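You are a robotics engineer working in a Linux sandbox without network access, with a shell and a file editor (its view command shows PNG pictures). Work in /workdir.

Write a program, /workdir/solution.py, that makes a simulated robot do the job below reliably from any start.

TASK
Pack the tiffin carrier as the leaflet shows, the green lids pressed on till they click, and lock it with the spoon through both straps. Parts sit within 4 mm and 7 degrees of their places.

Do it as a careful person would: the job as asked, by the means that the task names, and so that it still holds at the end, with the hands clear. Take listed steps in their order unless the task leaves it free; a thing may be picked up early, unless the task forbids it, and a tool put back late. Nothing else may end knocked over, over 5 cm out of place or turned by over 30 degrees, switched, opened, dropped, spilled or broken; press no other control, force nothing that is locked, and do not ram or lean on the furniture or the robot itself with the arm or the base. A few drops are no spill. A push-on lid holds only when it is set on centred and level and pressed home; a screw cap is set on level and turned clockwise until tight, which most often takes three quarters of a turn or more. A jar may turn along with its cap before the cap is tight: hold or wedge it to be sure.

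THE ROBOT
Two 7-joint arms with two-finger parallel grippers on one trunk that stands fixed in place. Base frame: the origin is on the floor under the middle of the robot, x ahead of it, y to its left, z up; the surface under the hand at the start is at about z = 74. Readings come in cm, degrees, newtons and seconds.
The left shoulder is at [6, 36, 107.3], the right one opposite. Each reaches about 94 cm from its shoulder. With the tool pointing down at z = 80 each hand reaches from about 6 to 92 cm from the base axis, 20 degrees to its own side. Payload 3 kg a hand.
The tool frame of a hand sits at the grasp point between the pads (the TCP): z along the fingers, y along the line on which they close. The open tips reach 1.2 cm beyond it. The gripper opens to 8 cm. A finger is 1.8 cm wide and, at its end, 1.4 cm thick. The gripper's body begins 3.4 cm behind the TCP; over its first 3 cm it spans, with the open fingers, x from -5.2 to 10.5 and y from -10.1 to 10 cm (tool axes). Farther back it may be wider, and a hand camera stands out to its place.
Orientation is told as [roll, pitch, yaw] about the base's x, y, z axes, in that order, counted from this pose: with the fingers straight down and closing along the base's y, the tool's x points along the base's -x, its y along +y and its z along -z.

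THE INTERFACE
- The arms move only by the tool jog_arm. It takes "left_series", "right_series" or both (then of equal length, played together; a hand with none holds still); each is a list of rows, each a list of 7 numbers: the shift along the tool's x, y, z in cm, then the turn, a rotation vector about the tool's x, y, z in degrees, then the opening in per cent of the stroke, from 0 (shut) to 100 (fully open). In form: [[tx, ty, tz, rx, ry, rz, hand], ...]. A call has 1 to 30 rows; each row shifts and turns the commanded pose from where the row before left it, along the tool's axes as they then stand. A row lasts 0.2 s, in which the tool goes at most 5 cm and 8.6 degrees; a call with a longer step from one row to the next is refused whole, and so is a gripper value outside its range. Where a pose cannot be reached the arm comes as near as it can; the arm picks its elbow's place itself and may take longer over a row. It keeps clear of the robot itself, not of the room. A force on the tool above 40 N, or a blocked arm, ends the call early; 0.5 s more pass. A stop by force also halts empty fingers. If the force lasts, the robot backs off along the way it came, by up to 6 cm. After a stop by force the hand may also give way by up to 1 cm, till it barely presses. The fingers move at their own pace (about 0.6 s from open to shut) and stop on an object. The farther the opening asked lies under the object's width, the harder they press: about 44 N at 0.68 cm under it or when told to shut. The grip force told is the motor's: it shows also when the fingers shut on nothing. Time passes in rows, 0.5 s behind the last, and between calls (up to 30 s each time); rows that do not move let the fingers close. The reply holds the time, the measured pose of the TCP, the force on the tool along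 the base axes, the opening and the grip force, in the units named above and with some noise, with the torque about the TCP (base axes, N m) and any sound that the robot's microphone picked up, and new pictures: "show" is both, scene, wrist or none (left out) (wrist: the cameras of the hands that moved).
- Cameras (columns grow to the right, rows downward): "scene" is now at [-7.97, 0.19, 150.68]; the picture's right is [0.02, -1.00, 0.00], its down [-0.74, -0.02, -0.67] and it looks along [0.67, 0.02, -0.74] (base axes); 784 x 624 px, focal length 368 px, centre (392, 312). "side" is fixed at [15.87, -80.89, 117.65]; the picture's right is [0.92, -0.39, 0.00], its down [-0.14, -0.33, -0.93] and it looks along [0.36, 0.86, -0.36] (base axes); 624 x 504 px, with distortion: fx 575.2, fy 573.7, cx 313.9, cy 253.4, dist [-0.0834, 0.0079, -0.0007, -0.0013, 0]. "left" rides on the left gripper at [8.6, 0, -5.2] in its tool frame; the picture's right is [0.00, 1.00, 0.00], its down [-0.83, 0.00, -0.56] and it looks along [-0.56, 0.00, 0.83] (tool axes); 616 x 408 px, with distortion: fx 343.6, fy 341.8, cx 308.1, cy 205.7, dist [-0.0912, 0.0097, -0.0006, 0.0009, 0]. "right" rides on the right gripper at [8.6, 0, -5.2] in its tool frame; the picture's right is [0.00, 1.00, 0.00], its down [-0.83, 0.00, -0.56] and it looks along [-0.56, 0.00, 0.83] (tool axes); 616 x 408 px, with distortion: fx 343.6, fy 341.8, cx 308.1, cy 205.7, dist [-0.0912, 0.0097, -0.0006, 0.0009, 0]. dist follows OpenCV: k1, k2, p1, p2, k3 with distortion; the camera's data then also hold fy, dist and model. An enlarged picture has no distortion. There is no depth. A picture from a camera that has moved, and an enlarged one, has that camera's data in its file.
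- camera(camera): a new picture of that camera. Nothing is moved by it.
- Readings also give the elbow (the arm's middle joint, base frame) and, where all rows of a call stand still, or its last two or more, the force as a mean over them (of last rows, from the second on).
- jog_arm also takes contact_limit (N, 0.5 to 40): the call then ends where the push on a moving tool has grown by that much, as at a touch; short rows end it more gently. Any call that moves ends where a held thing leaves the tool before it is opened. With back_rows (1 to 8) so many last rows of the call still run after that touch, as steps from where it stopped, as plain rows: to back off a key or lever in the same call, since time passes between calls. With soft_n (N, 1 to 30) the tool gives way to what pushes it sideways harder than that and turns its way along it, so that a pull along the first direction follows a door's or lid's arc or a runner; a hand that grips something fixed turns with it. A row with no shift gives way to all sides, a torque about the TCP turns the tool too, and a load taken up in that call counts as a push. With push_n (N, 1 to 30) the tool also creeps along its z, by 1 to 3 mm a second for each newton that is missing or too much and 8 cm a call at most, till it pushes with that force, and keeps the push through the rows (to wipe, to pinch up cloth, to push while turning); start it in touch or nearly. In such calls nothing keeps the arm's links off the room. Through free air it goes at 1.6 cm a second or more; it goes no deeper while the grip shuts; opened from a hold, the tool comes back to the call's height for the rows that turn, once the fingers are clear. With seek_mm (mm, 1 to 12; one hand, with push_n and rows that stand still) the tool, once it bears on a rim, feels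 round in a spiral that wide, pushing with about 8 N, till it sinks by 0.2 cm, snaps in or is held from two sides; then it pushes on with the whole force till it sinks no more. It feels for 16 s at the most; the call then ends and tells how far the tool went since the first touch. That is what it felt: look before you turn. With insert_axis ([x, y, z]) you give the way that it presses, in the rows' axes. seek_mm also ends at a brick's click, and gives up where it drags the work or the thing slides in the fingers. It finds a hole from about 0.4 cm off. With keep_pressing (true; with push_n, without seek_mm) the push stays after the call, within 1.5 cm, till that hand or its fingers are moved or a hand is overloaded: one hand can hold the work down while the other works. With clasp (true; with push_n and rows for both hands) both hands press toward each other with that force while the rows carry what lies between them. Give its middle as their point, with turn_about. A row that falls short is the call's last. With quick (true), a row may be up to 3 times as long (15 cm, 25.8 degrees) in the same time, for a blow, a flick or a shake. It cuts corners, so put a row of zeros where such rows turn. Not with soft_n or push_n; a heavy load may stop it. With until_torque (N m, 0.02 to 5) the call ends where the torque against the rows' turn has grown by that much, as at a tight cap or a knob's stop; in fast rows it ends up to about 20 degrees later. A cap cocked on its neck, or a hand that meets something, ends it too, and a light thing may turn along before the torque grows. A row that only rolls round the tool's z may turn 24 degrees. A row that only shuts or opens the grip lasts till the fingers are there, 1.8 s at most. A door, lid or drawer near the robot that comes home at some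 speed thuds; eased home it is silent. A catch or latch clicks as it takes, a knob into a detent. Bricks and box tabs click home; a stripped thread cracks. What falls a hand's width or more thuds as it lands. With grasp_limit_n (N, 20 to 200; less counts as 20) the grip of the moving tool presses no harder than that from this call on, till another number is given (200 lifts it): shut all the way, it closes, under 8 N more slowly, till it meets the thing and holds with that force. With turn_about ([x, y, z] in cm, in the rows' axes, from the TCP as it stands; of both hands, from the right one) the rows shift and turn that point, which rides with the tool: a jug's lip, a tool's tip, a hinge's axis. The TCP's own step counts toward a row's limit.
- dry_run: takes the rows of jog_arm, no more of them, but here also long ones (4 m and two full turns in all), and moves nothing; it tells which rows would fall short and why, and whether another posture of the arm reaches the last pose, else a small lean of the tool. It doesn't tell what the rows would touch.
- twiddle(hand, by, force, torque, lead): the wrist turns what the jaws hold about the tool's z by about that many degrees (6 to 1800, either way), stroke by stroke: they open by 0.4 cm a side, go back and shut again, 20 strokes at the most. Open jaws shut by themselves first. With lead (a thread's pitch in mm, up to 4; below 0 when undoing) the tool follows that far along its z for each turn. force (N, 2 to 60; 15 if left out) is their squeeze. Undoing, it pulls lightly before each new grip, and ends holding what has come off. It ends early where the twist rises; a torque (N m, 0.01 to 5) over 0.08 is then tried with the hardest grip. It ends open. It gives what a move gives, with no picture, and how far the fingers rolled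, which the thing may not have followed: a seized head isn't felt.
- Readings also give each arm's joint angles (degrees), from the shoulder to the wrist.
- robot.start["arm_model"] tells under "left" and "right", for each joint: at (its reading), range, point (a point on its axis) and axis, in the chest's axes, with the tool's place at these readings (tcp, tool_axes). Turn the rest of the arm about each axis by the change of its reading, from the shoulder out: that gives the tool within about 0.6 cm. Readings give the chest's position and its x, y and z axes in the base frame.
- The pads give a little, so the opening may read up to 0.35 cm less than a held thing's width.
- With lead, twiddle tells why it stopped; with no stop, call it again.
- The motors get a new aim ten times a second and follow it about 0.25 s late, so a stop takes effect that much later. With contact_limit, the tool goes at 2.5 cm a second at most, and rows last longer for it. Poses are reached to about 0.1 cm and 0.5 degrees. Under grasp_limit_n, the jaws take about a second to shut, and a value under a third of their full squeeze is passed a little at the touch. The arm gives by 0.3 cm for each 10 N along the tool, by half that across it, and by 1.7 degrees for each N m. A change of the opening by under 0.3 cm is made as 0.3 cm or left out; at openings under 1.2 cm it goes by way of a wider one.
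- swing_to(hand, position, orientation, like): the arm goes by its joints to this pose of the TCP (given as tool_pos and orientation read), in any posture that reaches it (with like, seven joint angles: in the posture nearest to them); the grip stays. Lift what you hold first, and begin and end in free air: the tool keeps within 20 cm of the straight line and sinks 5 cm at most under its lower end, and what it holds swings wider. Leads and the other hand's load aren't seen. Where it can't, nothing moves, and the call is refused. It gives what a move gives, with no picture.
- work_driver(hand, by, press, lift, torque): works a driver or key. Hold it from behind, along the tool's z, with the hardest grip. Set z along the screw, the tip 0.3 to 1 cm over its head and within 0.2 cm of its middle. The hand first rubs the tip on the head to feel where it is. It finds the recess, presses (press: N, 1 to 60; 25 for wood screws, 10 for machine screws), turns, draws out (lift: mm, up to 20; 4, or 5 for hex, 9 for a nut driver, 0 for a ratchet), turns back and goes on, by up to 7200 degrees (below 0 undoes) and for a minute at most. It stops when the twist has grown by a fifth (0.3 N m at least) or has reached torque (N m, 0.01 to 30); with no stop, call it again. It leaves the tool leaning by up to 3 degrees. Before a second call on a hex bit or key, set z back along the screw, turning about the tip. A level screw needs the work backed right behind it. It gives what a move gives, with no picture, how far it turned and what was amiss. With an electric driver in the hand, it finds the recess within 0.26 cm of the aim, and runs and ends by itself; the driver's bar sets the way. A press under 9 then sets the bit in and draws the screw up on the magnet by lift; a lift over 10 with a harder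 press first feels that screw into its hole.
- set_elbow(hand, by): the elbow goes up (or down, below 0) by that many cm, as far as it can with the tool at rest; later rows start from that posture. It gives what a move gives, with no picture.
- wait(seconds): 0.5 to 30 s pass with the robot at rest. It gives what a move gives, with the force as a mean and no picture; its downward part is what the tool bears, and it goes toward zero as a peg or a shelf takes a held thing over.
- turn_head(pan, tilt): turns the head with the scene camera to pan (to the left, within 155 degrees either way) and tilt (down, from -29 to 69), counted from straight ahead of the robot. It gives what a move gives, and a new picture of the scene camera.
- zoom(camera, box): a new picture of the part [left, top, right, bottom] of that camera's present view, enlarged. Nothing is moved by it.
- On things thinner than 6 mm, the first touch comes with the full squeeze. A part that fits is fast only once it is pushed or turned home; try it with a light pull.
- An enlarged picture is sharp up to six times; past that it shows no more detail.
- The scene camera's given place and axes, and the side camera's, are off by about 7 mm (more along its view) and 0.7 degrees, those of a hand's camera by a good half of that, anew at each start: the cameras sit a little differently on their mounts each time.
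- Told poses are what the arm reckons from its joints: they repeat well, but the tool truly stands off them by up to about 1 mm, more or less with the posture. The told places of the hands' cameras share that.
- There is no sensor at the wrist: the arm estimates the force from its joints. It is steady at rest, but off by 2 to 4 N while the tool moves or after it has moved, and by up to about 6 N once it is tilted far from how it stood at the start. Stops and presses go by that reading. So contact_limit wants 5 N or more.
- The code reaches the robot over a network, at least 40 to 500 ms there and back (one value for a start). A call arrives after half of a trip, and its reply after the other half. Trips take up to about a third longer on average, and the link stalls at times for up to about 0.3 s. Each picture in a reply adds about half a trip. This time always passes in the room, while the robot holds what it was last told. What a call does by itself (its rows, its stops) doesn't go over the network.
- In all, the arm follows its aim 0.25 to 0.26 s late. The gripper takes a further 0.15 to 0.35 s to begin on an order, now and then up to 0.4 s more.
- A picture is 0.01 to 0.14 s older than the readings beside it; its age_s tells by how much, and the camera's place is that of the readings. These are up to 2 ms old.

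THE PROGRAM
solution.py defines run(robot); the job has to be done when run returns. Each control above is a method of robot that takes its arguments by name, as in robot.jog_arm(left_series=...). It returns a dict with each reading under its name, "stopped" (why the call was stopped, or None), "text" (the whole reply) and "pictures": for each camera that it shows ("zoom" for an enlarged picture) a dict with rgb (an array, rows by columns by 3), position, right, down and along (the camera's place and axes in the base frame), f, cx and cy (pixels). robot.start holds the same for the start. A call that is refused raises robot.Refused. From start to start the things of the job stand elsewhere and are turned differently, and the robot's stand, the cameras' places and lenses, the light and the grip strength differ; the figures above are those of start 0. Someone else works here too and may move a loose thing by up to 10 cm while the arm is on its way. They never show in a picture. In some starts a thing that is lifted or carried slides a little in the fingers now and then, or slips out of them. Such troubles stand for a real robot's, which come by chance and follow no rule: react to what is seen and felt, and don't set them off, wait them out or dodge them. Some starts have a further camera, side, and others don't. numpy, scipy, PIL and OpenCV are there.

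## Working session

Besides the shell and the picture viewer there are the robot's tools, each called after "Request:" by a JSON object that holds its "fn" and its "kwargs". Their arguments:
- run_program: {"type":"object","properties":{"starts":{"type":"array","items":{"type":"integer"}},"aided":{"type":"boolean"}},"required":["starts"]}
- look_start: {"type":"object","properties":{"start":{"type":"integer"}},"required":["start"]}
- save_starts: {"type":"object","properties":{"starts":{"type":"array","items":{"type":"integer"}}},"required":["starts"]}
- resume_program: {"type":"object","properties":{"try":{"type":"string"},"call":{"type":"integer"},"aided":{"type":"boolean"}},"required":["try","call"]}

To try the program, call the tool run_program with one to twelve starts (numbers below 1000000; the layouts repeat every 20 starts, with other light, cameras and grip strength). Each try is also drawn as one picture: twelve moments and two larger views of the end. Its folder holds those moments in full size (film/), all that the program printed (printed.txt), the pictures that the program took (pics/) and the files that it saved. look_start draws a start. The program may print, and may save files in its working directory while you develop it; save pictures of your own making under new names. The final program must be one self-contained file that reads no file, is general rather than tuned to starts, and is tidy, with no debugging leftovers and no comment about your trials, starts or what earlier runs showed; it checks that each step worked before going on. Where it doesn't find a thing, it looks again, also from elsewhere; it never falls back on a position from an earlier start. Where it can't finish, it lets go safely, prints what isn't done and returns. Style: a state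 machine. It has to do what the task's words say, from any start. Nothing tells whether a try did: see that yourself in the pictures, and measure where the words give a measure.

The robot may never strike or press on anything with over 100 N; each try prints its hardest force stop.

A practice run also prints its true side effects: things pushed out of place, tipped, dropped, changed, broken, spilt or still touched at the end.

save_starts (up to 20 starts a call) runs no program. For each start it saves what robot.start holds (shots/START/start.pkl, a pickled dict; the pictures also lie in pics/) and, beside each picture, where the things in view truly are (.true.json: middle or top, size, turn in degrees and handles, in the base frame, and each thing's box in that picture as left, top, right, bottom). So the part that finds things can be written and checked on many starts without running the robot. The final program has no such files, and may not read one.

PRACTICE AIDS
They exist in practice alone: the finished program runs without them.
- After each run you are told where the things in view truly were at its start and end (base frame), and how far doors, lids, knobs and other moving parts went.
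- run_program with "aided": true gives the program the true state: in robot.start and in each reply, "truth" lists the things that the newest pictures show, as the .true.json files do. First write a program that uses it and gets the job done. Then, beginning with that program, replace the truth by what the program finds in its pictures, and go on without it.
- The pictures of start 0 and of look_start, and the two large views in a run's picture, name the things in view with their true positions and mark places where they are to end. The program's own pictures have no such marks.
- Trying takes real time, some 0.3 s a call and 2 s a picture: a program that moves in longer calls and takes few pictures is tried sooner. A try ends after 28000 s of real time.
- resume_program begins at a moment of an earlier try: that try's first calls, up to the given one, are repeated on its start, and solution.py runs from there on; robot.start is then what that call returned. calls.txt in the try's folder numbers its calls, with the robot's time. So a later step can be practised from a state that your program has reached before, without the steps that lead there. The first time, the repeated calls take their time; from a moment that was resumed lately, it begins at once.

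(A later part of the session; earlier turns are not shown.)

Request:
{"fn": "run_program", "kwargs": {"starts": [131,132,133,134,135,136,137,138,139,140,141,142]}}

```text
start 131: the program ran to its end; ended at 1065 s after 579 calls; force stops 0; side effects: none; picture: runs/039_start131/film.png
truly, at the start (base frame, cm): tiffin carrier frame middle [62.7, -3.0, 83.3], turned -162.0 degrees; rice tin middle [47.0, 14.1, 77.0], turned -90.0 degrees; small inner plate middle [65.4, -39.3, 75.2], turned -150.0 degrees; empty tiffin tin middle [47.0, 30.5, 77.0], turned -90.0 degrees; empty tiffin tin middle [62.6, 14.1, 77.0], turned -90.0 degrees; tiffin lid middle [60.4, 32.9, 75.6], turned -2.0 degrees; tiffin handle middle [65.8, -23.9, 77.3], turned -90.0 degrees; long locking spoon middle [43.3, -30.8, 75.7], turned -90.0 degrees; chutney pot middle [50.3, -19.7, 75.7], turned -90.0 degrees; small white idli middle [50.3, -35.1, 75.5], turned 11.0 degrees; chutney pot middle [50.3, -27.2, 75.7], turned -90.0 degrees; small white idli middle [51.8, -42.2, 75.5], turned -90.0 degrees; green pot lid middle [58.1, -19.7, 74.9], turned -90.0 degrees; green pot lid middle [58.1, -27.2, 74.9], turned -90.0 degrees; lunch tray middle [54.8, -30.7, 74.9], turned -90.0 degrees; tin tray middle [54.8, 22.3, 74.7], turned -90.0 degrees
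truly, at the end (base frame, cm): tiffin carrier frame middle [62.6, -3.1, 83.3], turned -163.0 degrees; rice tin middle [62.7, -3.1, 77.0], turned -163.0 degrees; small inner plate middle [62.7, -3.1, 78.0], turned -72.0 degrees; empty tiffin tin middle [62.5, -3.0, 86.2], turned -163.0 degrees; empty tiffin tin middle [62.6, -3.1, 81.6], turned -163.0 degrees; tiffin lid middle [62.6, -3.0, 89.4], turned -74.0 degrees; tiffin handle middle [62.6, -3.2, 93.7], turned -163.0 degrees; long locking spoon middle [60.6, -3.8, 91.1], turned -163.0 degrees; chutney pot middle [64.9, -2.4, 80.9], turned -179.0 degrees; small white idli middle [60.0, -3.8, 85.3], turned 14.0 degrees; chutney pot middle [60.1, -3.7, 80.9], turned -44.0 degrees; small white idli middle [64.8, -2.4, 85.3], turned 17.0 degrees; green pot lid middle [60.2, -3.7, 82.3], turned -176.0 degrees; green pot lid middle [64.9, -2.4, 82.2], turned -58.0 degrees; yellow t-shirt middle [60.4, 71.7, 76.8], its own corners (two of the hem, then the upper outer ends) [[58.1, 66.6, 74.1], [52.6, 76.8, 74.2], [52.2, 76.1, 74.2], [65.1, 69.3, 74.1]], the middle of its top edge [66.2, 76.5, 74.5], 19% lying open
search empty tin #123; The carrier is packed and locked.
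t=1065 cpu=124 calls=579

start 132: the program ran to its end; ended at 1111 s after 585 calls; force stops 0; side effects: none; picture: runs/039_start132/film.png
truly, at the start (base frame, cm): tiffin carrier frame middle [54.8, -10.1, 83.3], turned 99.0 degrees; rice tin middle [44.3, 9.4, 77.0], turned -95.0 degrees; small inner plate middle [64.0, -44.5, 75.2], turned -90.0 degrees; empty tiffin tin middle [45.8, 25.8, 77.0], turned -95.0 degrees; empty tiffin tin middle [59.9, 8.1, 77.0], turned -95.0 degrees; tiffin lid middle [63.6, 26.3, 75.6], turned 141.0 degrees; tiffin handle middle [65.8, -28.9, 77.3], turned -90.0 degrees; long locking spoon middle [43.3, -35.8, 75.7], turned -90.0 degrees; chutney pot middle [50.3, -24.7, 75.7], turned -90.0 degrees; small white idli middle [51.8, -39.7, 75.5], turned -90.0 degrees; chutney pot middle [50.3, -32.2, 75.7], turned -90.0 degrees; small white idli middle [51.8, -47.2, 75.5], turned -90.0 degrees; green pot lid middle [58.1, -24.7, 74.9], turned -90.0 degrees; green pot lid middle [58.1, -32.2, 74.9], turned -90.0 degrees; lunch tray middle [54.8, -35.7, 74.9], turned -90.0 degrees; tin tray middle [52.8, 16.9, 74.7], turned -95.0 degrees
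truly, at the end (base frame, cm): tiffin carrier frame middle [54.8, -10.1, 83.3], turned 99.0 degrees; rice tin middle [54.8, -10.0, 77.0], turned -81.0 degrees; small inner plate middle [54.8, -10.0, 78.0], turned -50.0 degrees; empty tiffin tin middle [54.8, -10.0, 86.2], turned -81.0 degrees; empty tiffin tin middle [54.7, -10.0, 81.6], turned -81.0 degrees; tiffin lid middle [54.8, -10.1, 89.4], turned -75.0 degrees; tiffin handle middle [54.8, -10.0, 93.7], turned -81.0 degrees; long locking spoon middle [55.1, -12.2, 91.1], turned -81.0 degrees; chutney pot middle [54.4, -7.5, 80.9], turned -67.0 degrees; small white idli middle [54.4, -7.5, 85.3], turned 129.0 degrees; chutney pot middle [55.2, -12.6, 80.9], turned 69.0 degrees; small white idli middle [55.1, -12.5, 85.3], turned -81.0 degrees; green pot lid middle [54.3, -7.5, 82.3], turned -125.0 degrees; green pot lid middle [55.2, -12.6, 82.2], turned 129.0 degrees; yellow t-shirt middle [60.4, 66.7, 76.8], its own corners (two of the hem, then the upper outer ends) [[58.1, 61.6, 74.1], [52.6, 71.8, 74.2], [52.2, 71.1, 74.2], [65.1, 64.3, 74.1]], the middle of its top edge [66.2, 71.5, 74.5], 19% lying open
search rice tin #44; search handle #502; The carrier is packed and locked.
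t=1111 cpu=126 calls=585

start 133: the program ran to its end; ended at 1015 s after 563 calls; force stops 0; side effects: none; picture: runs/039_start133/film.png
truly, at the start (base frame, cm): tiffin carrier frame middle [53.3, -12.0, 83.3], turned -96.0 degrees; rice tin middle [42.9, 4.5, 77.0], turned -90.0 degrees; small inner plate middle [59.0, -44.5, 75.2], turned -90.0 degrees; empty tiffin tin middle [43.0, 20.9, 77.0], turned -90.0 degrees; empty tiffin tin middle [58.5, 4.4, 77.0], turned -90.0 degrees; tiffin lid middle [58.6, 20.8, 75.6], turned -90.0 degrees; tiffin handle middle [60.8, -28.9, 77.3], turned -90.0 degrees; long locking spoon middle [38.3, -35.8, 75.7], turned -90.0 degrees; chutney pot middle [45.3, -24.7, 75.7], turned -90.0 degrees; small white idli middle [49.3, -39.9, 75.5], turned -50.0 degrees; chutney pot middle [72.2, -37.4, 75.3], turned -97.0 degrees; small white idli middle [46.8, -47.2, 75.5], turned -90.0 degrees; green pot lid middle [53.1, -24.7, 74.9], turned -90.0 degrees; green pot lid middle [55.0, -32.4, 74.9], turned 76.0 degrees; tin tray middle [50.7, 12.7, 74.7], turned -90.0 degrees; lunch tray middle [49.8, -35.7, 74.9], turned -90.0 degrees
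truly, at the end (base frame, cm): tiffin carrier frame middle [53.3, -12.0, 83.3], turned -97.0 degrees; rice tin middle [53.3, -11.9, 77.0], turned -97.0 degrees; small inner plate middle [53.3, -11.7, 78.0], turned -67.0 degrees; empty tiffin tin middle [53.3, -11.9, 86.2], turned -97.0 degrees; empty tiffin tin middle [53.4, -11.8, 81.6], turned -97.0 degrees; tiffin lid middle [53.3, -11.8, 89.4], turned 157.0 degrees; tiffin handle middle [53.4, -11.9, 93.7], turned -97.0 degrees; long locking spoon middle [53.2, -14.0, 91.1], turned -97.0 degrees; chutney pot middle [53.6, -9.3, 80.9], turned -82.0 degrees; small white idli middle [53.7, -9.3, 85.3], turned 167.0 degrees; chutney pot middle [53.2, -14.3, 80.9], turned 90.0 degrees; small white idli middle [53.0, -14.4, 85.3], turned 83.0 degrees; green pot lid middle [53.7, -9.3, 82.3], turned -142.0 degrees; green pot lid middle [53.2, -14.2, 82.3], turned -22.0 degrees; yellow t-shirt middle [55.4, 66.7, 76.8], its own corners (two of the hem, then the upper outer ends) [[53.1, 61.6, 74.1], [47.6, 71.8, 74.2], [47.2, 71.1, 74.2], [60.1, 64.3, 74.1]], the middle of its top edge [61.2, 71.5, 74.5], 19% lying open
The carrier is packed and locked.
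t=1015 cpu=112 calls=563

start 134: the program ran to its end; ended at 1052 s after 577 calls; force stops 0; side effects: none; picture: runs/039_start134/film.png
truly, at the start (base frame, cm): tiffin carrier frame middle [68.2, -14.7, 83.3], turned 71.0 degrees; rice tin middle [52.5, 5.2, 77.0], turned -93.0 degrees; small inner plate middle [69.0, -49.5, 75.2], turned -90.0 degrees; empty tiffin tin middle [53.2, 21.6, 77.0], turned -93.0 degrees; empty tiffin tin middle [66.2, 2.2, 77.0], turned 85.0 degrees; tiffin lid middle [71.1, 20.4, 75.6], turned 135.0 degrees; tiffin handle middle [70.8, -33.9, 77.3], turned -90.0 degrees; long locking spoon middle [48.3, -40.8, 75.7], turned -90.0 degrees; chutney pot middle [55.3, -29.7, 75.7], turned -90.0 degrees; small white idli middle [80.9, -48.6, 75.1], turned -67.0 degrees; chutney pot middle [56.7, -40.3, 75.7], turned 115.0 degrees; small white idli middle [56.8, -52.2, 75.5], turned -90.0 degrees; green pot lid middle [63.1, -29.7, 74.9], turned -90.0 degrees; green pot lid middle [63.1, -37.2, 74.9], turned -90.0 degrees; lunch tray middle [59.8, -40.7, 74.9], turned -90.0 degrees; tin tray middle [60.7, 13.1, 74.7], turned -93.0 degrees
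truly, at the end (base frame, cm): tiffin carrier frame middle [68.3, -14.7, 83.3], turned 70.0 degrees; rice tin middle [68.3, -14.6, 77.0], turned -110.0 degrees; small inner plate middle [68.4, -14.4, 78.0], turned 101.0 degrees; empty tiffin tin middle [68.3, -14.6, 86.2], turned -110.0 degrees; empty tiffin tin middle [68.2, -14.5, 81.6], turned 70.0 degrees; tiffin lid middle [68.3, -14.7, 89.4], turned -59.0 degrees; tiffin handle middle [68.3, -14.7, 93.7], turned -110.0 degrees; long locking spoon middle [67.5, -16.7, 91.1], turned -110.0 degrees; chutney pot middle [67.2, -16.8, 80.9], turned 56.0 degrees; small white idli middle [69.2, -12.1, 85.3], turned 19.0 degrees; chutney pot middle [69.0, -12.1, 80.9], turned 21.0 degrees; small white idli middle [67.4, -17.0, 85.3], turned -110.0 degrees; green pot lid middle [67.2, -16.8, 82.2], turned 25.0 degrees; green pot lid middle [69.0, -12.1, 82.2], turned -80.0 degrees
The carrier is packed and locked.
t=1052 cpu=121 calls=577

start 135: the program ran to its end; ended at 1106 s after 598 calls; force stops 0; side effects: none; picture: runs/039_start135/film.png
truly, at the start (base frame, cm): tiffin carrier frame middle [57.4, -3.3, 83.3], turned -62.0 degrees; rice tin middle [45.1, 19.6, 77.0], turned -98.0 degrees; small inner plate middle [64.0, -39.5, 75.2], turned -90.0 degrees; empty tiffin tin middle [47.4, 35.8, 77.0], turned -98.0 degrees; empty tiffin tin middle [60.5, 17.4, 77.0], turned -98.0 degrees; tiffin lid middle [62.8, 33.6, 75.6], turned -98.0 degrees; tiffin handle middle [65.8, -23.9, 77.3], turned -90.0 degrees; long locking spoon middle [43.3, -30.8, 75.7], turned -90.0 degrees; chutney pot middle [50.3, -19.7, 75.7], turned -90.0 degrees; small white idli middle [73.5,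 -36.2, 75.1], turned 5.0 degrees; chutney pot middle [50.3, -27.2, 75.7], turned -90.0 degrees; small white idli middle [51.8, -42.2, 75.5], turned -90.0 degrees; green pot lid middle [58.1, -19.7, 74.9], turned -90.0 degrees; green pot lid middle [60.0, -29.5, 74.9], turned 85.0 degrees; tin tray middle [53.9, 26.6, 74.7], turned -98.0 degrees; lunch tray middle [54.8, -30.7, 74.9], turned -90.0 degrees
truly, at the end (base frame, cm): tiffin carrier frame middle [57.5, -3.2, 83.3], turned -61.0 degrees; rice tin middle [57.5, -3.2, 77.0], turned -61.0 degrees; small inner plate middle [57.5, -3.2, 78.0], turned 148.0 degrees; empty tiffin tin middle [57.5, -3.2, 86.2], turned 119.0 degrees; empty tiffin tin middle [57.6, -3.2, 81.6], turned -60.0 degrees; tiffin lid middle [57.6, -3.2, 89.4], turned 172.0 degrees; tiffin handle middle [57.6, -3.3, 93.7], turned 119.0 degrees; long locking spoon middle [58.6, -5.0, 91.1], turned -61.0 degrees; chutney pot middle [58.9, -5.5, 80.9], turned -76.0 degrees; small white idli middle [58.8, -5.5, 85.3], turned 123.0 degrees; chutney pot middle [56.4, -1.0, 80.9], turned -77.0 degrees; small white idli middle [56.3, -1.1, 85.3], turned 120.0 degrees; green pot lid middle [56.4, -1.1, 82.3], turned -138.0 degrees; green pot lid middle [58.9, -5.5, 82.2], turned 21.0 degrees; yellow t-shirt middle [60.4, 71.7, 76.8], its own corners (two of the hem, then the upper outer ends) [[58.1, 66.6, 74.1], [52.6, 76.8, 74.2], [52.2, 76.1, 74.2], [65.1, 69.3, 74.1]], the middle of its top edge [66.2, 76.5, 74.5], 19% lying open
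search green lid #292; The carrier is packed and locked.
t=1106 cpu=127 calls=598

start 136: the program ran to its end; ended at 1169 s after 583 calls; force stops 0; side effects: none; picture: runs/039_start136/film.png
truly, at the start (base frame, cm): tiffin carrier frame middle [45.3, -1.3, 83.3], turned -86.0 degrees; rice tin middle [35.2, 19.5, 77.0], turned -98.0 degrees; small inner plate middle [54.0, -34.5, 75.2], turned -90.0 degrees; empty tiffin tin middle [37.6, 35.8, 77.0], turned -98.0 degrees; empty tiffin tin middle [53.0, 16.5, 77.0], turned 69.0 degrees; tiffin lid middle [53.1, 33.5, 75.6], turned -98.0 degrees; tiffin handle middle [55.8, -18.9, 77.3], turned -90.0 degrees; long locking spoon middle [33.3, -25.8, 75.7], turned -90.0 degrees; chutney pot middle [40.3, -14.7, 75.7], turned -90.0 degrees; small white idli middle [41.8, -29.7, 75.5], turned -90.0 degrees; chutney pot middle [63.7, -33.7, 75.3], turned -25.0 degrees; small white idli middle [41.8, -37.2, 75.5], turned -90.0 degrees; green pot lid middle [48.1, -14.7, 74.9], turned -90.0 degrees; green pot lid middle [48.1, -22.2, 74.9], turned -90.0 degrees; lunch tray middle [44.8, -25.7, 74.9], turned -90.0 degrees; tin tray middle [44.1, 26.5, 74.7], turned -98.0 degrees
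truly, at the end (base frame, cm): tiffin carrier frame middle [45.3, -1.3, 83.3], turned -86.0 degrees; rice tin middle [45.3, -1.3, 77.0], turned -86.0 degrees; small inner plate middle [45.4, -1.4, 78.0], turned 79.0 degrees; empty tiffin tin middle [45.3, -1.3, 86.2], turned -86.0 degrees; empty tiffin tin middle [45.3, -1.2, 81.6], turned 93.0 degrees; tiffin lid middle [45.3, -1.4, 89.4], turned -154.0 degrees; tiffin handle middle [45.3, -1.3, 93.7], turned -86.0 degrees; long locking spoon middle [45.4, -3.4, 91.1], turned -87.0 degrees; chutney pot middle [45.4, -3.8, 80.9], turned 49.0 degrees; small white idli middle [45.2, 1.2, 85.3], turned 64.0 degrees; chutney pot middle [45.3, 1.3, 80.9], turned 83.0 degrees; small white idli middle [45.5, -3.9, 85.3], turned -87.0 degrees; green pot lid middle [45.3, 1.3, 82.2], turned -42.0 degrees; green pot lid middle [45.4, -3.8, 82.3], turned 109.0 degrees; yellow t-shirt middle [50.4, 76.7, 76.8], its own corners (two of the hem, then the upper outer ends) [[48.1, 71.6, 74.1], [42.6, 81.8, 74.2], [42.2, 81.1, 74.2], [55.1, 74.3, 74.1]], the middle of its top edge [56.2, 81.5, 74.5], 19% lying open
search green lid #288; The carrier is packed and locked.
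t=1169 cpu=111 calls=583

start 137: the program ran to its end; ended at 1162 s after 595 calls; force stops 1, the hardest at 41 N; side effects: none; picture: runs/039_start137/film.png
truly, at the start (base frame, cm): tiffin carrier frame middle [52.6, -11.7, 83.3], turned 4.0 degrees; rice tin middle [40.7, 5.1, 77.0], turned -89.0 degrees; small inner plate middle [57.5, -44.3, 75.2], turned -114.0 degrees; empty tiffin tin middle [40.5, 21.5, 77.0], turned -89.0 degrees; empty tiffin tin middle [56.3, 5.3, 77.0], turned -89.0 degrees; tiffin lid middle [56.1, 21.7, 75.6], turned -89.0 degrees; tiffin handle middle [60.8, -28.9, 77.3], turned -90.0 degrees; long locking spoon middle [38.3, -35.8, 75.7], turned -90.0 degrees; chutney pot middle [45.3, -24.7, 75.7], turned -90.0 degrees; small white idli middle [46.8, -39.7, 75.5], turned -90.0 degrees; chutney pot middle [45.3, -32.2, 75.7], turned -90.0 degrees; small white idli middle [46.8, -47.2, 75.5], turned -90.0 degrees; green pot lid middle [53.1, -24.7, 74.9], turned -90.0 degrees; green pot lid middle [72.2, -39.4, 74.5], turned -143.0 degrees; lunch tray middle [49.8, -35.7, 74.9], turned -90.0 degrees; tin tray middle [48.4, 13.4, 74.7], turned -89.0 degrees
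truly, at the end (base frame, cm): tiffin carrier frame middle [52.7, -11.6, 83.3], turned 4.0 degrees; rice tin middle [52.7, -11.5, 77.0], turned -176.0 degrees; small inner plate middle [52.7, -11.5, 78.0], turned 173.0 degrees; empty tiffin tin middle [52.7, -11.5, 86.2], turned -176.0 degrees; empty tiffin tin middle [52.8, -11.5, 81.6], turned -176.0 degrees; tiffin lid middle [52.6, -11.5, 89.4], turned -111.0 degrees; tiffin handle middle [52.7, -11.5, 93.7], turned -176.0 degrees; long locking spoon middle [50.6, -11.7, 91.1], turned -175.0 degrees; chutney pot middle [55.3, -11.2, 80.9], turned 60.0 degrees; small white idli middle [50.3, -11.7, 85.3], turned -161.0 degrees; chutney pot middle [50.3, -11.6, 80.9], turned -63.0 degrees; small white idli middle [55.1, -11.4, 85.3], turned 4.0 degrees; green pot lid middle [55.3, -11.2, 82.2], turned 138.0 degrees; green pot lid middle [50.3, -11.6, 82.2], turned -51.0 degrees; yellow t-shirt middle [55.4, 66.7, 76.8], its own corners (two of the hem, then the upper outer ends) [[53.1, 61.6, 74.1], [47.6, 71.8, 74.2], [47.2, 71.1, 74.2], [60.1, 64.3, 74.1]], the middle of its top edge [61.2, 71.5, 74.5], 19% lying open
search chutney pot #207; The carrier is packed and locked.
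t=1162 cpu=118 calls=595

start 138: the program ran to its end; ended at 1105 s after 605 calls; force stops 0; side effects: none; picture: runs/039_start138/film.png
truly, at the start (base frame, cm): tiffin carrier frame middle [67.6, -8.5, 83.3], turned 8.0 degrees; rice tin middle [51.8, 8.9, 77.0], turned -90.0 degrees; small inner plate middle [69.0, -44.5, 75.2], turned -90.0 degrees; empty tiffin tin middle [51.9, 25.3, 77.0], turned -90.0 degrees; empty tiffin tin middle [67.4, 8.7, 77.0], turned -90.0 degrees; tiffin lid middle [65.2, 25.3, 75.6], turned 94.0 degrees; tiffin handle middle [70.8, -28.9, 77.3], turned -90.0 degrees; long locking spoon middle [48.3, -35.8, 75.7], turned -90.0 degrees; chutney pot middle [55.3, -24.7, 75.7], turned -90.0 degrees; small white idli middle [56.8, -39.7, 75.5], turned -90.0 degrees; chutney pot middle [55.3, -32.2, 75.7], turned -90.0 degrees; small white idli middle [56.8, -47.2, 75.5], turned -90.0 degrees; green pot lid middle [63.1, -24.7, 74.9], turned -90.0 degrees; green pot lid middle [63.1, -32.2, 74.9], turned -90.0 degrees; lunch tray middle [59.8, -35.7, 74.9], turned -90.0 degrees; tin tray middle [59.6, 17.0, 74.7], turned -90.0 degrees
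truly, at the end (base frame, cm): tiffin carrier frame middle [67.7, -8.5, 83.3], turned 7.0 degrees; rice tin middle [67.7, -8.5, 77.0], turned -173.0 degrees; small inner plate middle [67.8, -8.4, 78.0], turned -143.0 degrees; empty tiffin tin middle [67.6, -8.4, 86.2], turned 7.0 degrees; empty tiffin tin middle [67.7, -8.5, 81.6], turned -173.0 degrees; tiffin lid middle [67.7, -8.4, 89.4], turned 116.0 degrees; tiffin handle middle [67.6, -8.5, 93.7], turned -173.0 degrees; long locking spoon middle [65.5, -8.8, 91.1], turned -173.0 degrees; chutney pot middle [70.1, -8.2, 80.9], turned -7.0 degrees; small white idli middle [70.5, -8.1, 85.3], turned 36.0 degrees; chutney pot middle [65.3, -8.7, 80.9], turned -53.0 degrees; small white idli middle [65.2, -8.8, 85.3], turned -174.0 degrees; green pot lid middle [70.1, -8.2, 82.2], turned -8.0 degrees; green pot lid middle [65.3, -8.7, 82.3], turned 128.0 degrees
set_aside green lid #299; The carrier is packed and locked.
t=1105 cpu=125 calls=605

start 139: the program ran to its end; ended at 1019 s after 556 calls; force stops 0; side effects: none; picture: runs/039_start139/film.png
truly, at the start (base frame, cm): tiffin carrier frame middle [61.8, -2.5, 83.3], turned -142.0 degrees; rice tin middle [50.0, 19.2, 77.0], turned -95.0 degrees; small inner plate middle [68.8, -36.9, 75.2], turned 174.0 degrees; empty tiffin tin middle [51.5, 35.6, 77.0], turned -95.0 degrees; empty tiffin tin middle [65.5, 17.8, 77.0], turned -95.0 degrees; tiffin lid middle [67.1, 34.1, 75.6], turned -95.0 degrees; tiffin handle middle [70.4, -22.3, 77.3], turned -88.0 degrees; long locking spoon middle [48.1, -29.9, 75.7], turned -88.0 degrees; chutney pot middle [54.8, -18.6, 75.7], turned -88.0 degrees; small white idli middle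 [56.6, -29.4, 75.5], turned 59.0 degrees; chutney pot middle [64.6, -26.6, 75.7], turned -15.0 degrees; small white idli middle [56.9, -41.0, 75.5], turned -88.0 degrees; green pot lid middle [62.5, -18.3, 74.9], turned -88.0 degrees; green pot lid middle [80.6, -31.2, 74.5], turned 18.0 degrees; tin tray middle [58.5, 26.7, 74.7], turned -95.0 degrees; lunch tray middle [59.6, -29.4, 74.9], turned -88.0 degrees
truly, at the end (base frame, cm): tiffin carrier frame middle [61.9, -2.6, 83.3], turned -142.0 degrees; rice tin middle [62.0, -2.5, 77.0], turned 37.0 degrees; small inner plate middle [61.9, -2.5, 78.0], turned 151.0 degrees; empty tiffin tin middle [61.9, -2.6, 86.2], turned 38.0 degrees; empty tiffin tin middle [61.9, -2.5, 81.6], turned -143.0 degrees; tiffin lid middle [61.9, -2.6, 89.4], turned 93.0 degrees; tiffin handle middle [61.9, -2.5, 93.7], turned -142.0 degrees; long locking spoon middle [60.2, -3.7, 91.1], turned -142.0 degrees; chutney pot middle [63.9, -1.1, 80.9], turned 24.0 degrees; small white idli middle [64.0, -1.0, 85.3], turned -98.0 degrees; chutney pot middle [60.0, -4.0, 80.9], turned -173.0 degrees; small white idli middle [60.0, -4.1, 85.3], turned -141.0 degrees; green pot lid middle [60.0, -4.0, 82.3], turned -154.0 degrees; green pot lid middle [63.9, -1.1, 82.2], turned 41.0 degrees
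The carrier is packed and locked.
t=1019 cpu=114 calls=556

start 140: the program ran to its end; ended at 1090 s after 607 calls; force stops 0; side effects: none; picture: runs/039_start140/film.png
truly, at the start (base frame, cm): tiffin carrier frame middle [61.7, 0.0, 83.3], turned 105.0 degrees; rice tin middle [46.0, 21.1, 77.0], turned -93.0 degrees; small inner plate middle [64.0, -34.5, 75.2], turned -90.0 degrees; empty tiffin tin middle [46.8, 37.5, 77.0], turned -93.0 degrees; empty tiffin tin middle [63.9, 20.8, 77.0], turned -77.0 degrees; tiffin lid middle [62.9, 39.1, 75.6], turned -175.0 degrees; tiffin handle middle [65.8, -18.9, 77.3], turned -90.0 degrees; long locking spoon middle [43.3, -25.8, 75.7], turned -90.0 degrees; chutney pot middle [50.3, -14.7, 75.7], turned -90.0 degrees; small white idli middle [51.8, -29.7, 75.5], turned -90.0 degrees; chutney pot middle [50.3, -22.2, 75.7], turned -90.0 degrees; small white idli middle [51.8, -37.2, 75.5], turned -90.0 degrees; green pot lid middle [58.1, -14.7, 74.9], turned -90.0 degrees; green pot lid middle [73.5, -23.9, 74.5], turned -95.0 degrees; lunch tray middle [54.8, -25.7, 74.9], turned -90.0 degrees; tin tray middle [54.2, 28.9, 74.7], turned -93.0 degrees
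truly, at the end (base frame, cm): tiffin carrier frame middle [61.9, 0.0, 83.3], turned 107.0 degrees; rice tin middle [61.9, -0.1, 77.0], turned -73.0 degrees; small inner plate middle [61.7, -0.2, 78.0], turned -38.0 degrees; empty tiffin tin middle [62.0, 0.0, 86.2], turned -73.0 degrees; empty tiffin tin middle [61.9, -0.1, 81.6], turned -74.0 degrees; tiffin lid middle [61.9, 0.0, 89.4], turned 66.0 degrees; tiffin handle middle [62.0, -0.1, 93.7], turned -73.0 degrees; long locking spoon middle [62.6, -2.0, 91.1], turned -74.0 degrees; chutney pot middle [62.6, -2.6, 80.9], turned -89.0 degrees; small white idli middle [61.3, 2.3, 85.3], turned 131.0 degrees; chutney pot middle [61.1, 2.3, 80.9], turned -59.0 degrees; small white idli middle [62.7, -2.4, 85.3], turned -74.0 degrees; green pot lid middle [62.7, -2.7, 82.3], turned 52.0 degrees; green pot lid middle [61.1, 2.3, 82.2], turned -169.0 degrees; yellow t-shirt middle [60.4, 76.7, 76.8], its own corners (two of the hem, then the upper outer ends) [[58.1, 71.6, 74.1], [52.6, 81.8, 74.2], [52.2, 81.1, 74.2], [65.1, 74.3, 74.1]], the middle of its top edge [66.2, 81.5, 74.5], 19% lying open
set_aside inner plate #96; search empty tin #148; The carrier is packed and locked.
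t=1090 cpu=131 calls=607

start 141: the program ran to its end; ended at 1178 s after 631 calls; force stops 0; side effects: none; picture: runs/039_start141/film.png
truly, at the start (base frame, cm): tiffin carrier frame middle [55.1, -2.6, 83.3], turned -175.0 degrees; rice tin middle [43.0, 14.4, 77.0], turned -89.0 degrees; small inner plate middle [59.0, -39.5, 75.2], turned -90.0 degrees; empty tiffin tin middle [42.7, 30.8, 77.0], turned -89.0 degrees; empty tiffin tin middle [58.6, 14.7, 77.0], turned -89.0 degrees; tiffin lid middle [58.3, 31.1, 75.6], turned -89.0 degrees; tiffin handle middle [60.8, -23.9, 77.3], turned -90.0 degrees; long locking spoon middle [38.3, -30.8, 75.7], turned -90.0 degrees; chutney pot middle [45.3, -19.7, 75.7], turned -90.0 degrees; small white idli middle [46.8, -34.7, 75.5], turned -90.0 degrees; chutney pot middle [71.6, -34.5, 75.3], turned 140.0 degrees; small white idli middle [46.8, -42.2, 75.5], turned -90.0 degrees; green pot lid middle [53.1, -19.7, 74.9], turned -90.0 degrees; green pot lid middle [53.4, -30.2, 74.9], turned -113.0 degrees; lunch tray middle [49.8, -30.7, 74.9], turned -90.0 degrees; tin tray middle [50.7, 22.8, 74.7], turned -89.0 degrees
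truly, at the end (base frame, cm): tiffin carrier frame middle [55.1, -2.5, 83.3], turned -174.0 degrees; rice tin middle [55.1, -2.4, 77.0], turned 6.0 degrees; small inner plate middle [55.0, -2.6, 78.0], turned 36.0 degrees; empty tiffin tin middle [55.1, -2.5, 86.2], turned 6.0 degrees; empty tiffin tin middle [55.1, -2.4, 81.6], turned -174.0 degrees; tiffin lid middle [55.0, -2.4, 89.4], turned -84.0 degrees; tiffin handle middle [55.0, -2.4, 93.7], turned 6.0 degrees; long locking spoon middle [53.1, -2.7, 91.1], turned -173.0 degrees; chutney pot middle [57.6, -2.2, 80.9], turned -9.0 degrees; small white idli middle [57.5, -2.3, 85.3], turned 35.0 degrees; chutney pot middle [52.7, -2.7, 80.9], turned -50.0 degrees; small white idli middle [52.3, -2.8, 85.3], turned 6.0 degrees; green pot lid middle [57.6, -2.2, 82.3], turned -9.0 degrees; green pot lid middle [52.7, -2.7, 82.3], turned 75.0 degrees; yellow t-shirt middle [55.4, 71.7, 76.8], its own corners (two of the hem, then the upper outer ends) [[53.1, 66.6, 74.1], [47.6, 76.8, 74.2], [47.2, 76.1, 74.2], [60.1, 69.3, 74.1]], the middle of its top edge [61.2, 76.5, 74.5], 19% lying open
The handle did not go home.
The handle did not go home.
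The handle did not go home.
The handle did not go home.
set_aside handle #543; The carrier is packed and locked.
t=1178 cpu=126 calls=631

start 142: the program ran to its end; ended at 1314 s after 587 calls; force stops 1, the hardest at 40 N; side effects: none; picture: runs/039_start142/film.png
truly, at the start (base frame, cm): tiffin carrier frame middle [54.8, -4.2, 83.3], turned 79.0 degrees; rice tin middle [45.5, 16.1, 77.0], turned -95.0 degrees; small inner plate middle [63.0, -39.3, 75.2], turned -89.0 degrees; empty tiffin tin middle [46.9, 32.4, 77.0], turned -95.0 degrees; empty tiffin tin middle [61.0, 14.7, 77.0], turned -95.0 degrees; tiffin lid middle [60.5, 32.8, 75.6], turned 98.0 degrees; tiffin handle middle [64.5, -23.7, 77.3], turned -89.0 degrees; long locking spoon middle [42.2, -31.0, 75.7], turned -89.0 degrees; chutney pot middle [49.0, -19.7, 75.7], turned -89.0 degrees; small white idli middle [50.7, -34.7, 75.5], turned -89.0 degrees; chutney pot middle [54.8, -27.1, 75.7], turned 32.0 degrees; small white idli middle [50.9, -42.2, 75.5], turned -89.0 degrees; green pot lid middle [56.8, -19.6, 74.9], turned -89.0 degrees; green pot lid middle [74.8, -31.0, 74.5], turned 60.0 degrees; tin tray middle [53.9, 23.6, 74.7], turned -95.0 degrees; lunch tray middle [53.7, -30.7, 74.9], turned -89.0 degrees
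truly, at the end (base frame, cm): tiffin carrier frame middle [55.0, -4.3, 83.3], turned 81.0 degrees; rice tin middle [55.0, -4.3, 77.0], turned -99.0 degrees; small inner plate middle [54.9, -4.3, 78.0], turned -66.0 degrees; empty tiffin tin middle [55.1, -4.3, 86.2], turned 81.0 degrees; empty tiffin tin middle [55.1, -4.3, 81.6], turned -99.0 degrees; tiffin lid middle [55.0, -4.2, 89.4], turned -91.0 degrees; tiffin handle middle [55.0, -4.3, 93.7], turned -99.0 degrees; long locking spoon middle [54.7, -6.4, 91.1], turned -99.0 degrees; chutney pot middle [55.3, -1.8, 80.9], turned -113.0 degrees; small white idli middle [55.4, -1.8, 85.3], turned 112.0 degrees; chutney pot middle [54.8, -6.8, 80.9], turned 55.0 degrees; small white idli middle [54.6, -6.8, 85.3], turned -99.0 degrees; green pot lid middle [54.8, -6.8, 82.2], turned 39.0 degrees; green pot lid middle [55.4, -1.8, 82.3], turned 140.0 degrees; yellow t-shirt middle [60.4, 71.7, 76.8], its own corners (two of the hem, then the upper outer ends) [[58.1, 66.6, 74.1], [52.6, 76.8, 74.2], [52.2, 76.1, 74.2], [65.1, 69.3, 74.1]], the middle of its top edge [66.2, 76.5, 74.5], 19% lying open
The carrier is packed and locked.
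t=1313 cpu=122 calls=587
```

```bash
cd /workdir; ls; ls dev; wc -l src/*; cat dev/build.sh; cat dev/f.sh; ls runs 2>/dev/null | tail; ls -d */ | head -50
```

```text
__pycache__
dev
pics
runs
shots
solution.py
src
start0
view
__pycache__
build.sh
collect1.py
drop.py
ed.py
ex.py
exp2.py
exp3.py
f.sh
fallen.py
fallen_fp.py
geo.py
grid.py
inject.py
lib.py
mont.py
plans.py
pp.py
search1.py
search2.py
search3.py
search4.py
search5.py
search6.py
show.py
src_032
src_039
stat.py
t1.py
t10.py
t11.py
t12.py
t13.py
t14.py
t15.py
t16.py
t17.py
t2.py
t3.py
t4.py
t5.py
t6.py
t7.py
t8.py
t9.py
vis.py
wrap.py
  109 src/p0_base.py
  326 src/p1_shapes.py
  341 src/p2_vision.py
  275 src/p3_arm.py
  174 src/p4_world.py
  242 src/p5_plan.py
  601 src/p6_job.py
 2068 total
#!/bin/bash
cd /workdir; cat src/p*.py > solution.py; [ "$1" = final ] || cat dev/wrap.py >> solution.py; python3 -m py_compile solution.py && wc -l solution.py
f () 
{ 
    awk -v a=$2 -v b=$3 '/^#/{n=substr($1,2)+0} n>=a&&n<=b' runs/$1/log.txt | sed 's/ cpu=[0-9]*//; s/stopped in row \([0-9]*\) ([a-z ]*): the force on the tool changed.*\[\] /TOUCH row \1 /' | cut -c1-${4:-150}
}
039_start133
039_start134
039_start135
039_start136
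039_start137
039_start138
039_start139
039_start140
039_start141
039_start142
__pycache__/
dev/
pics/
runs/
shots/
src/
start0/
view/
```

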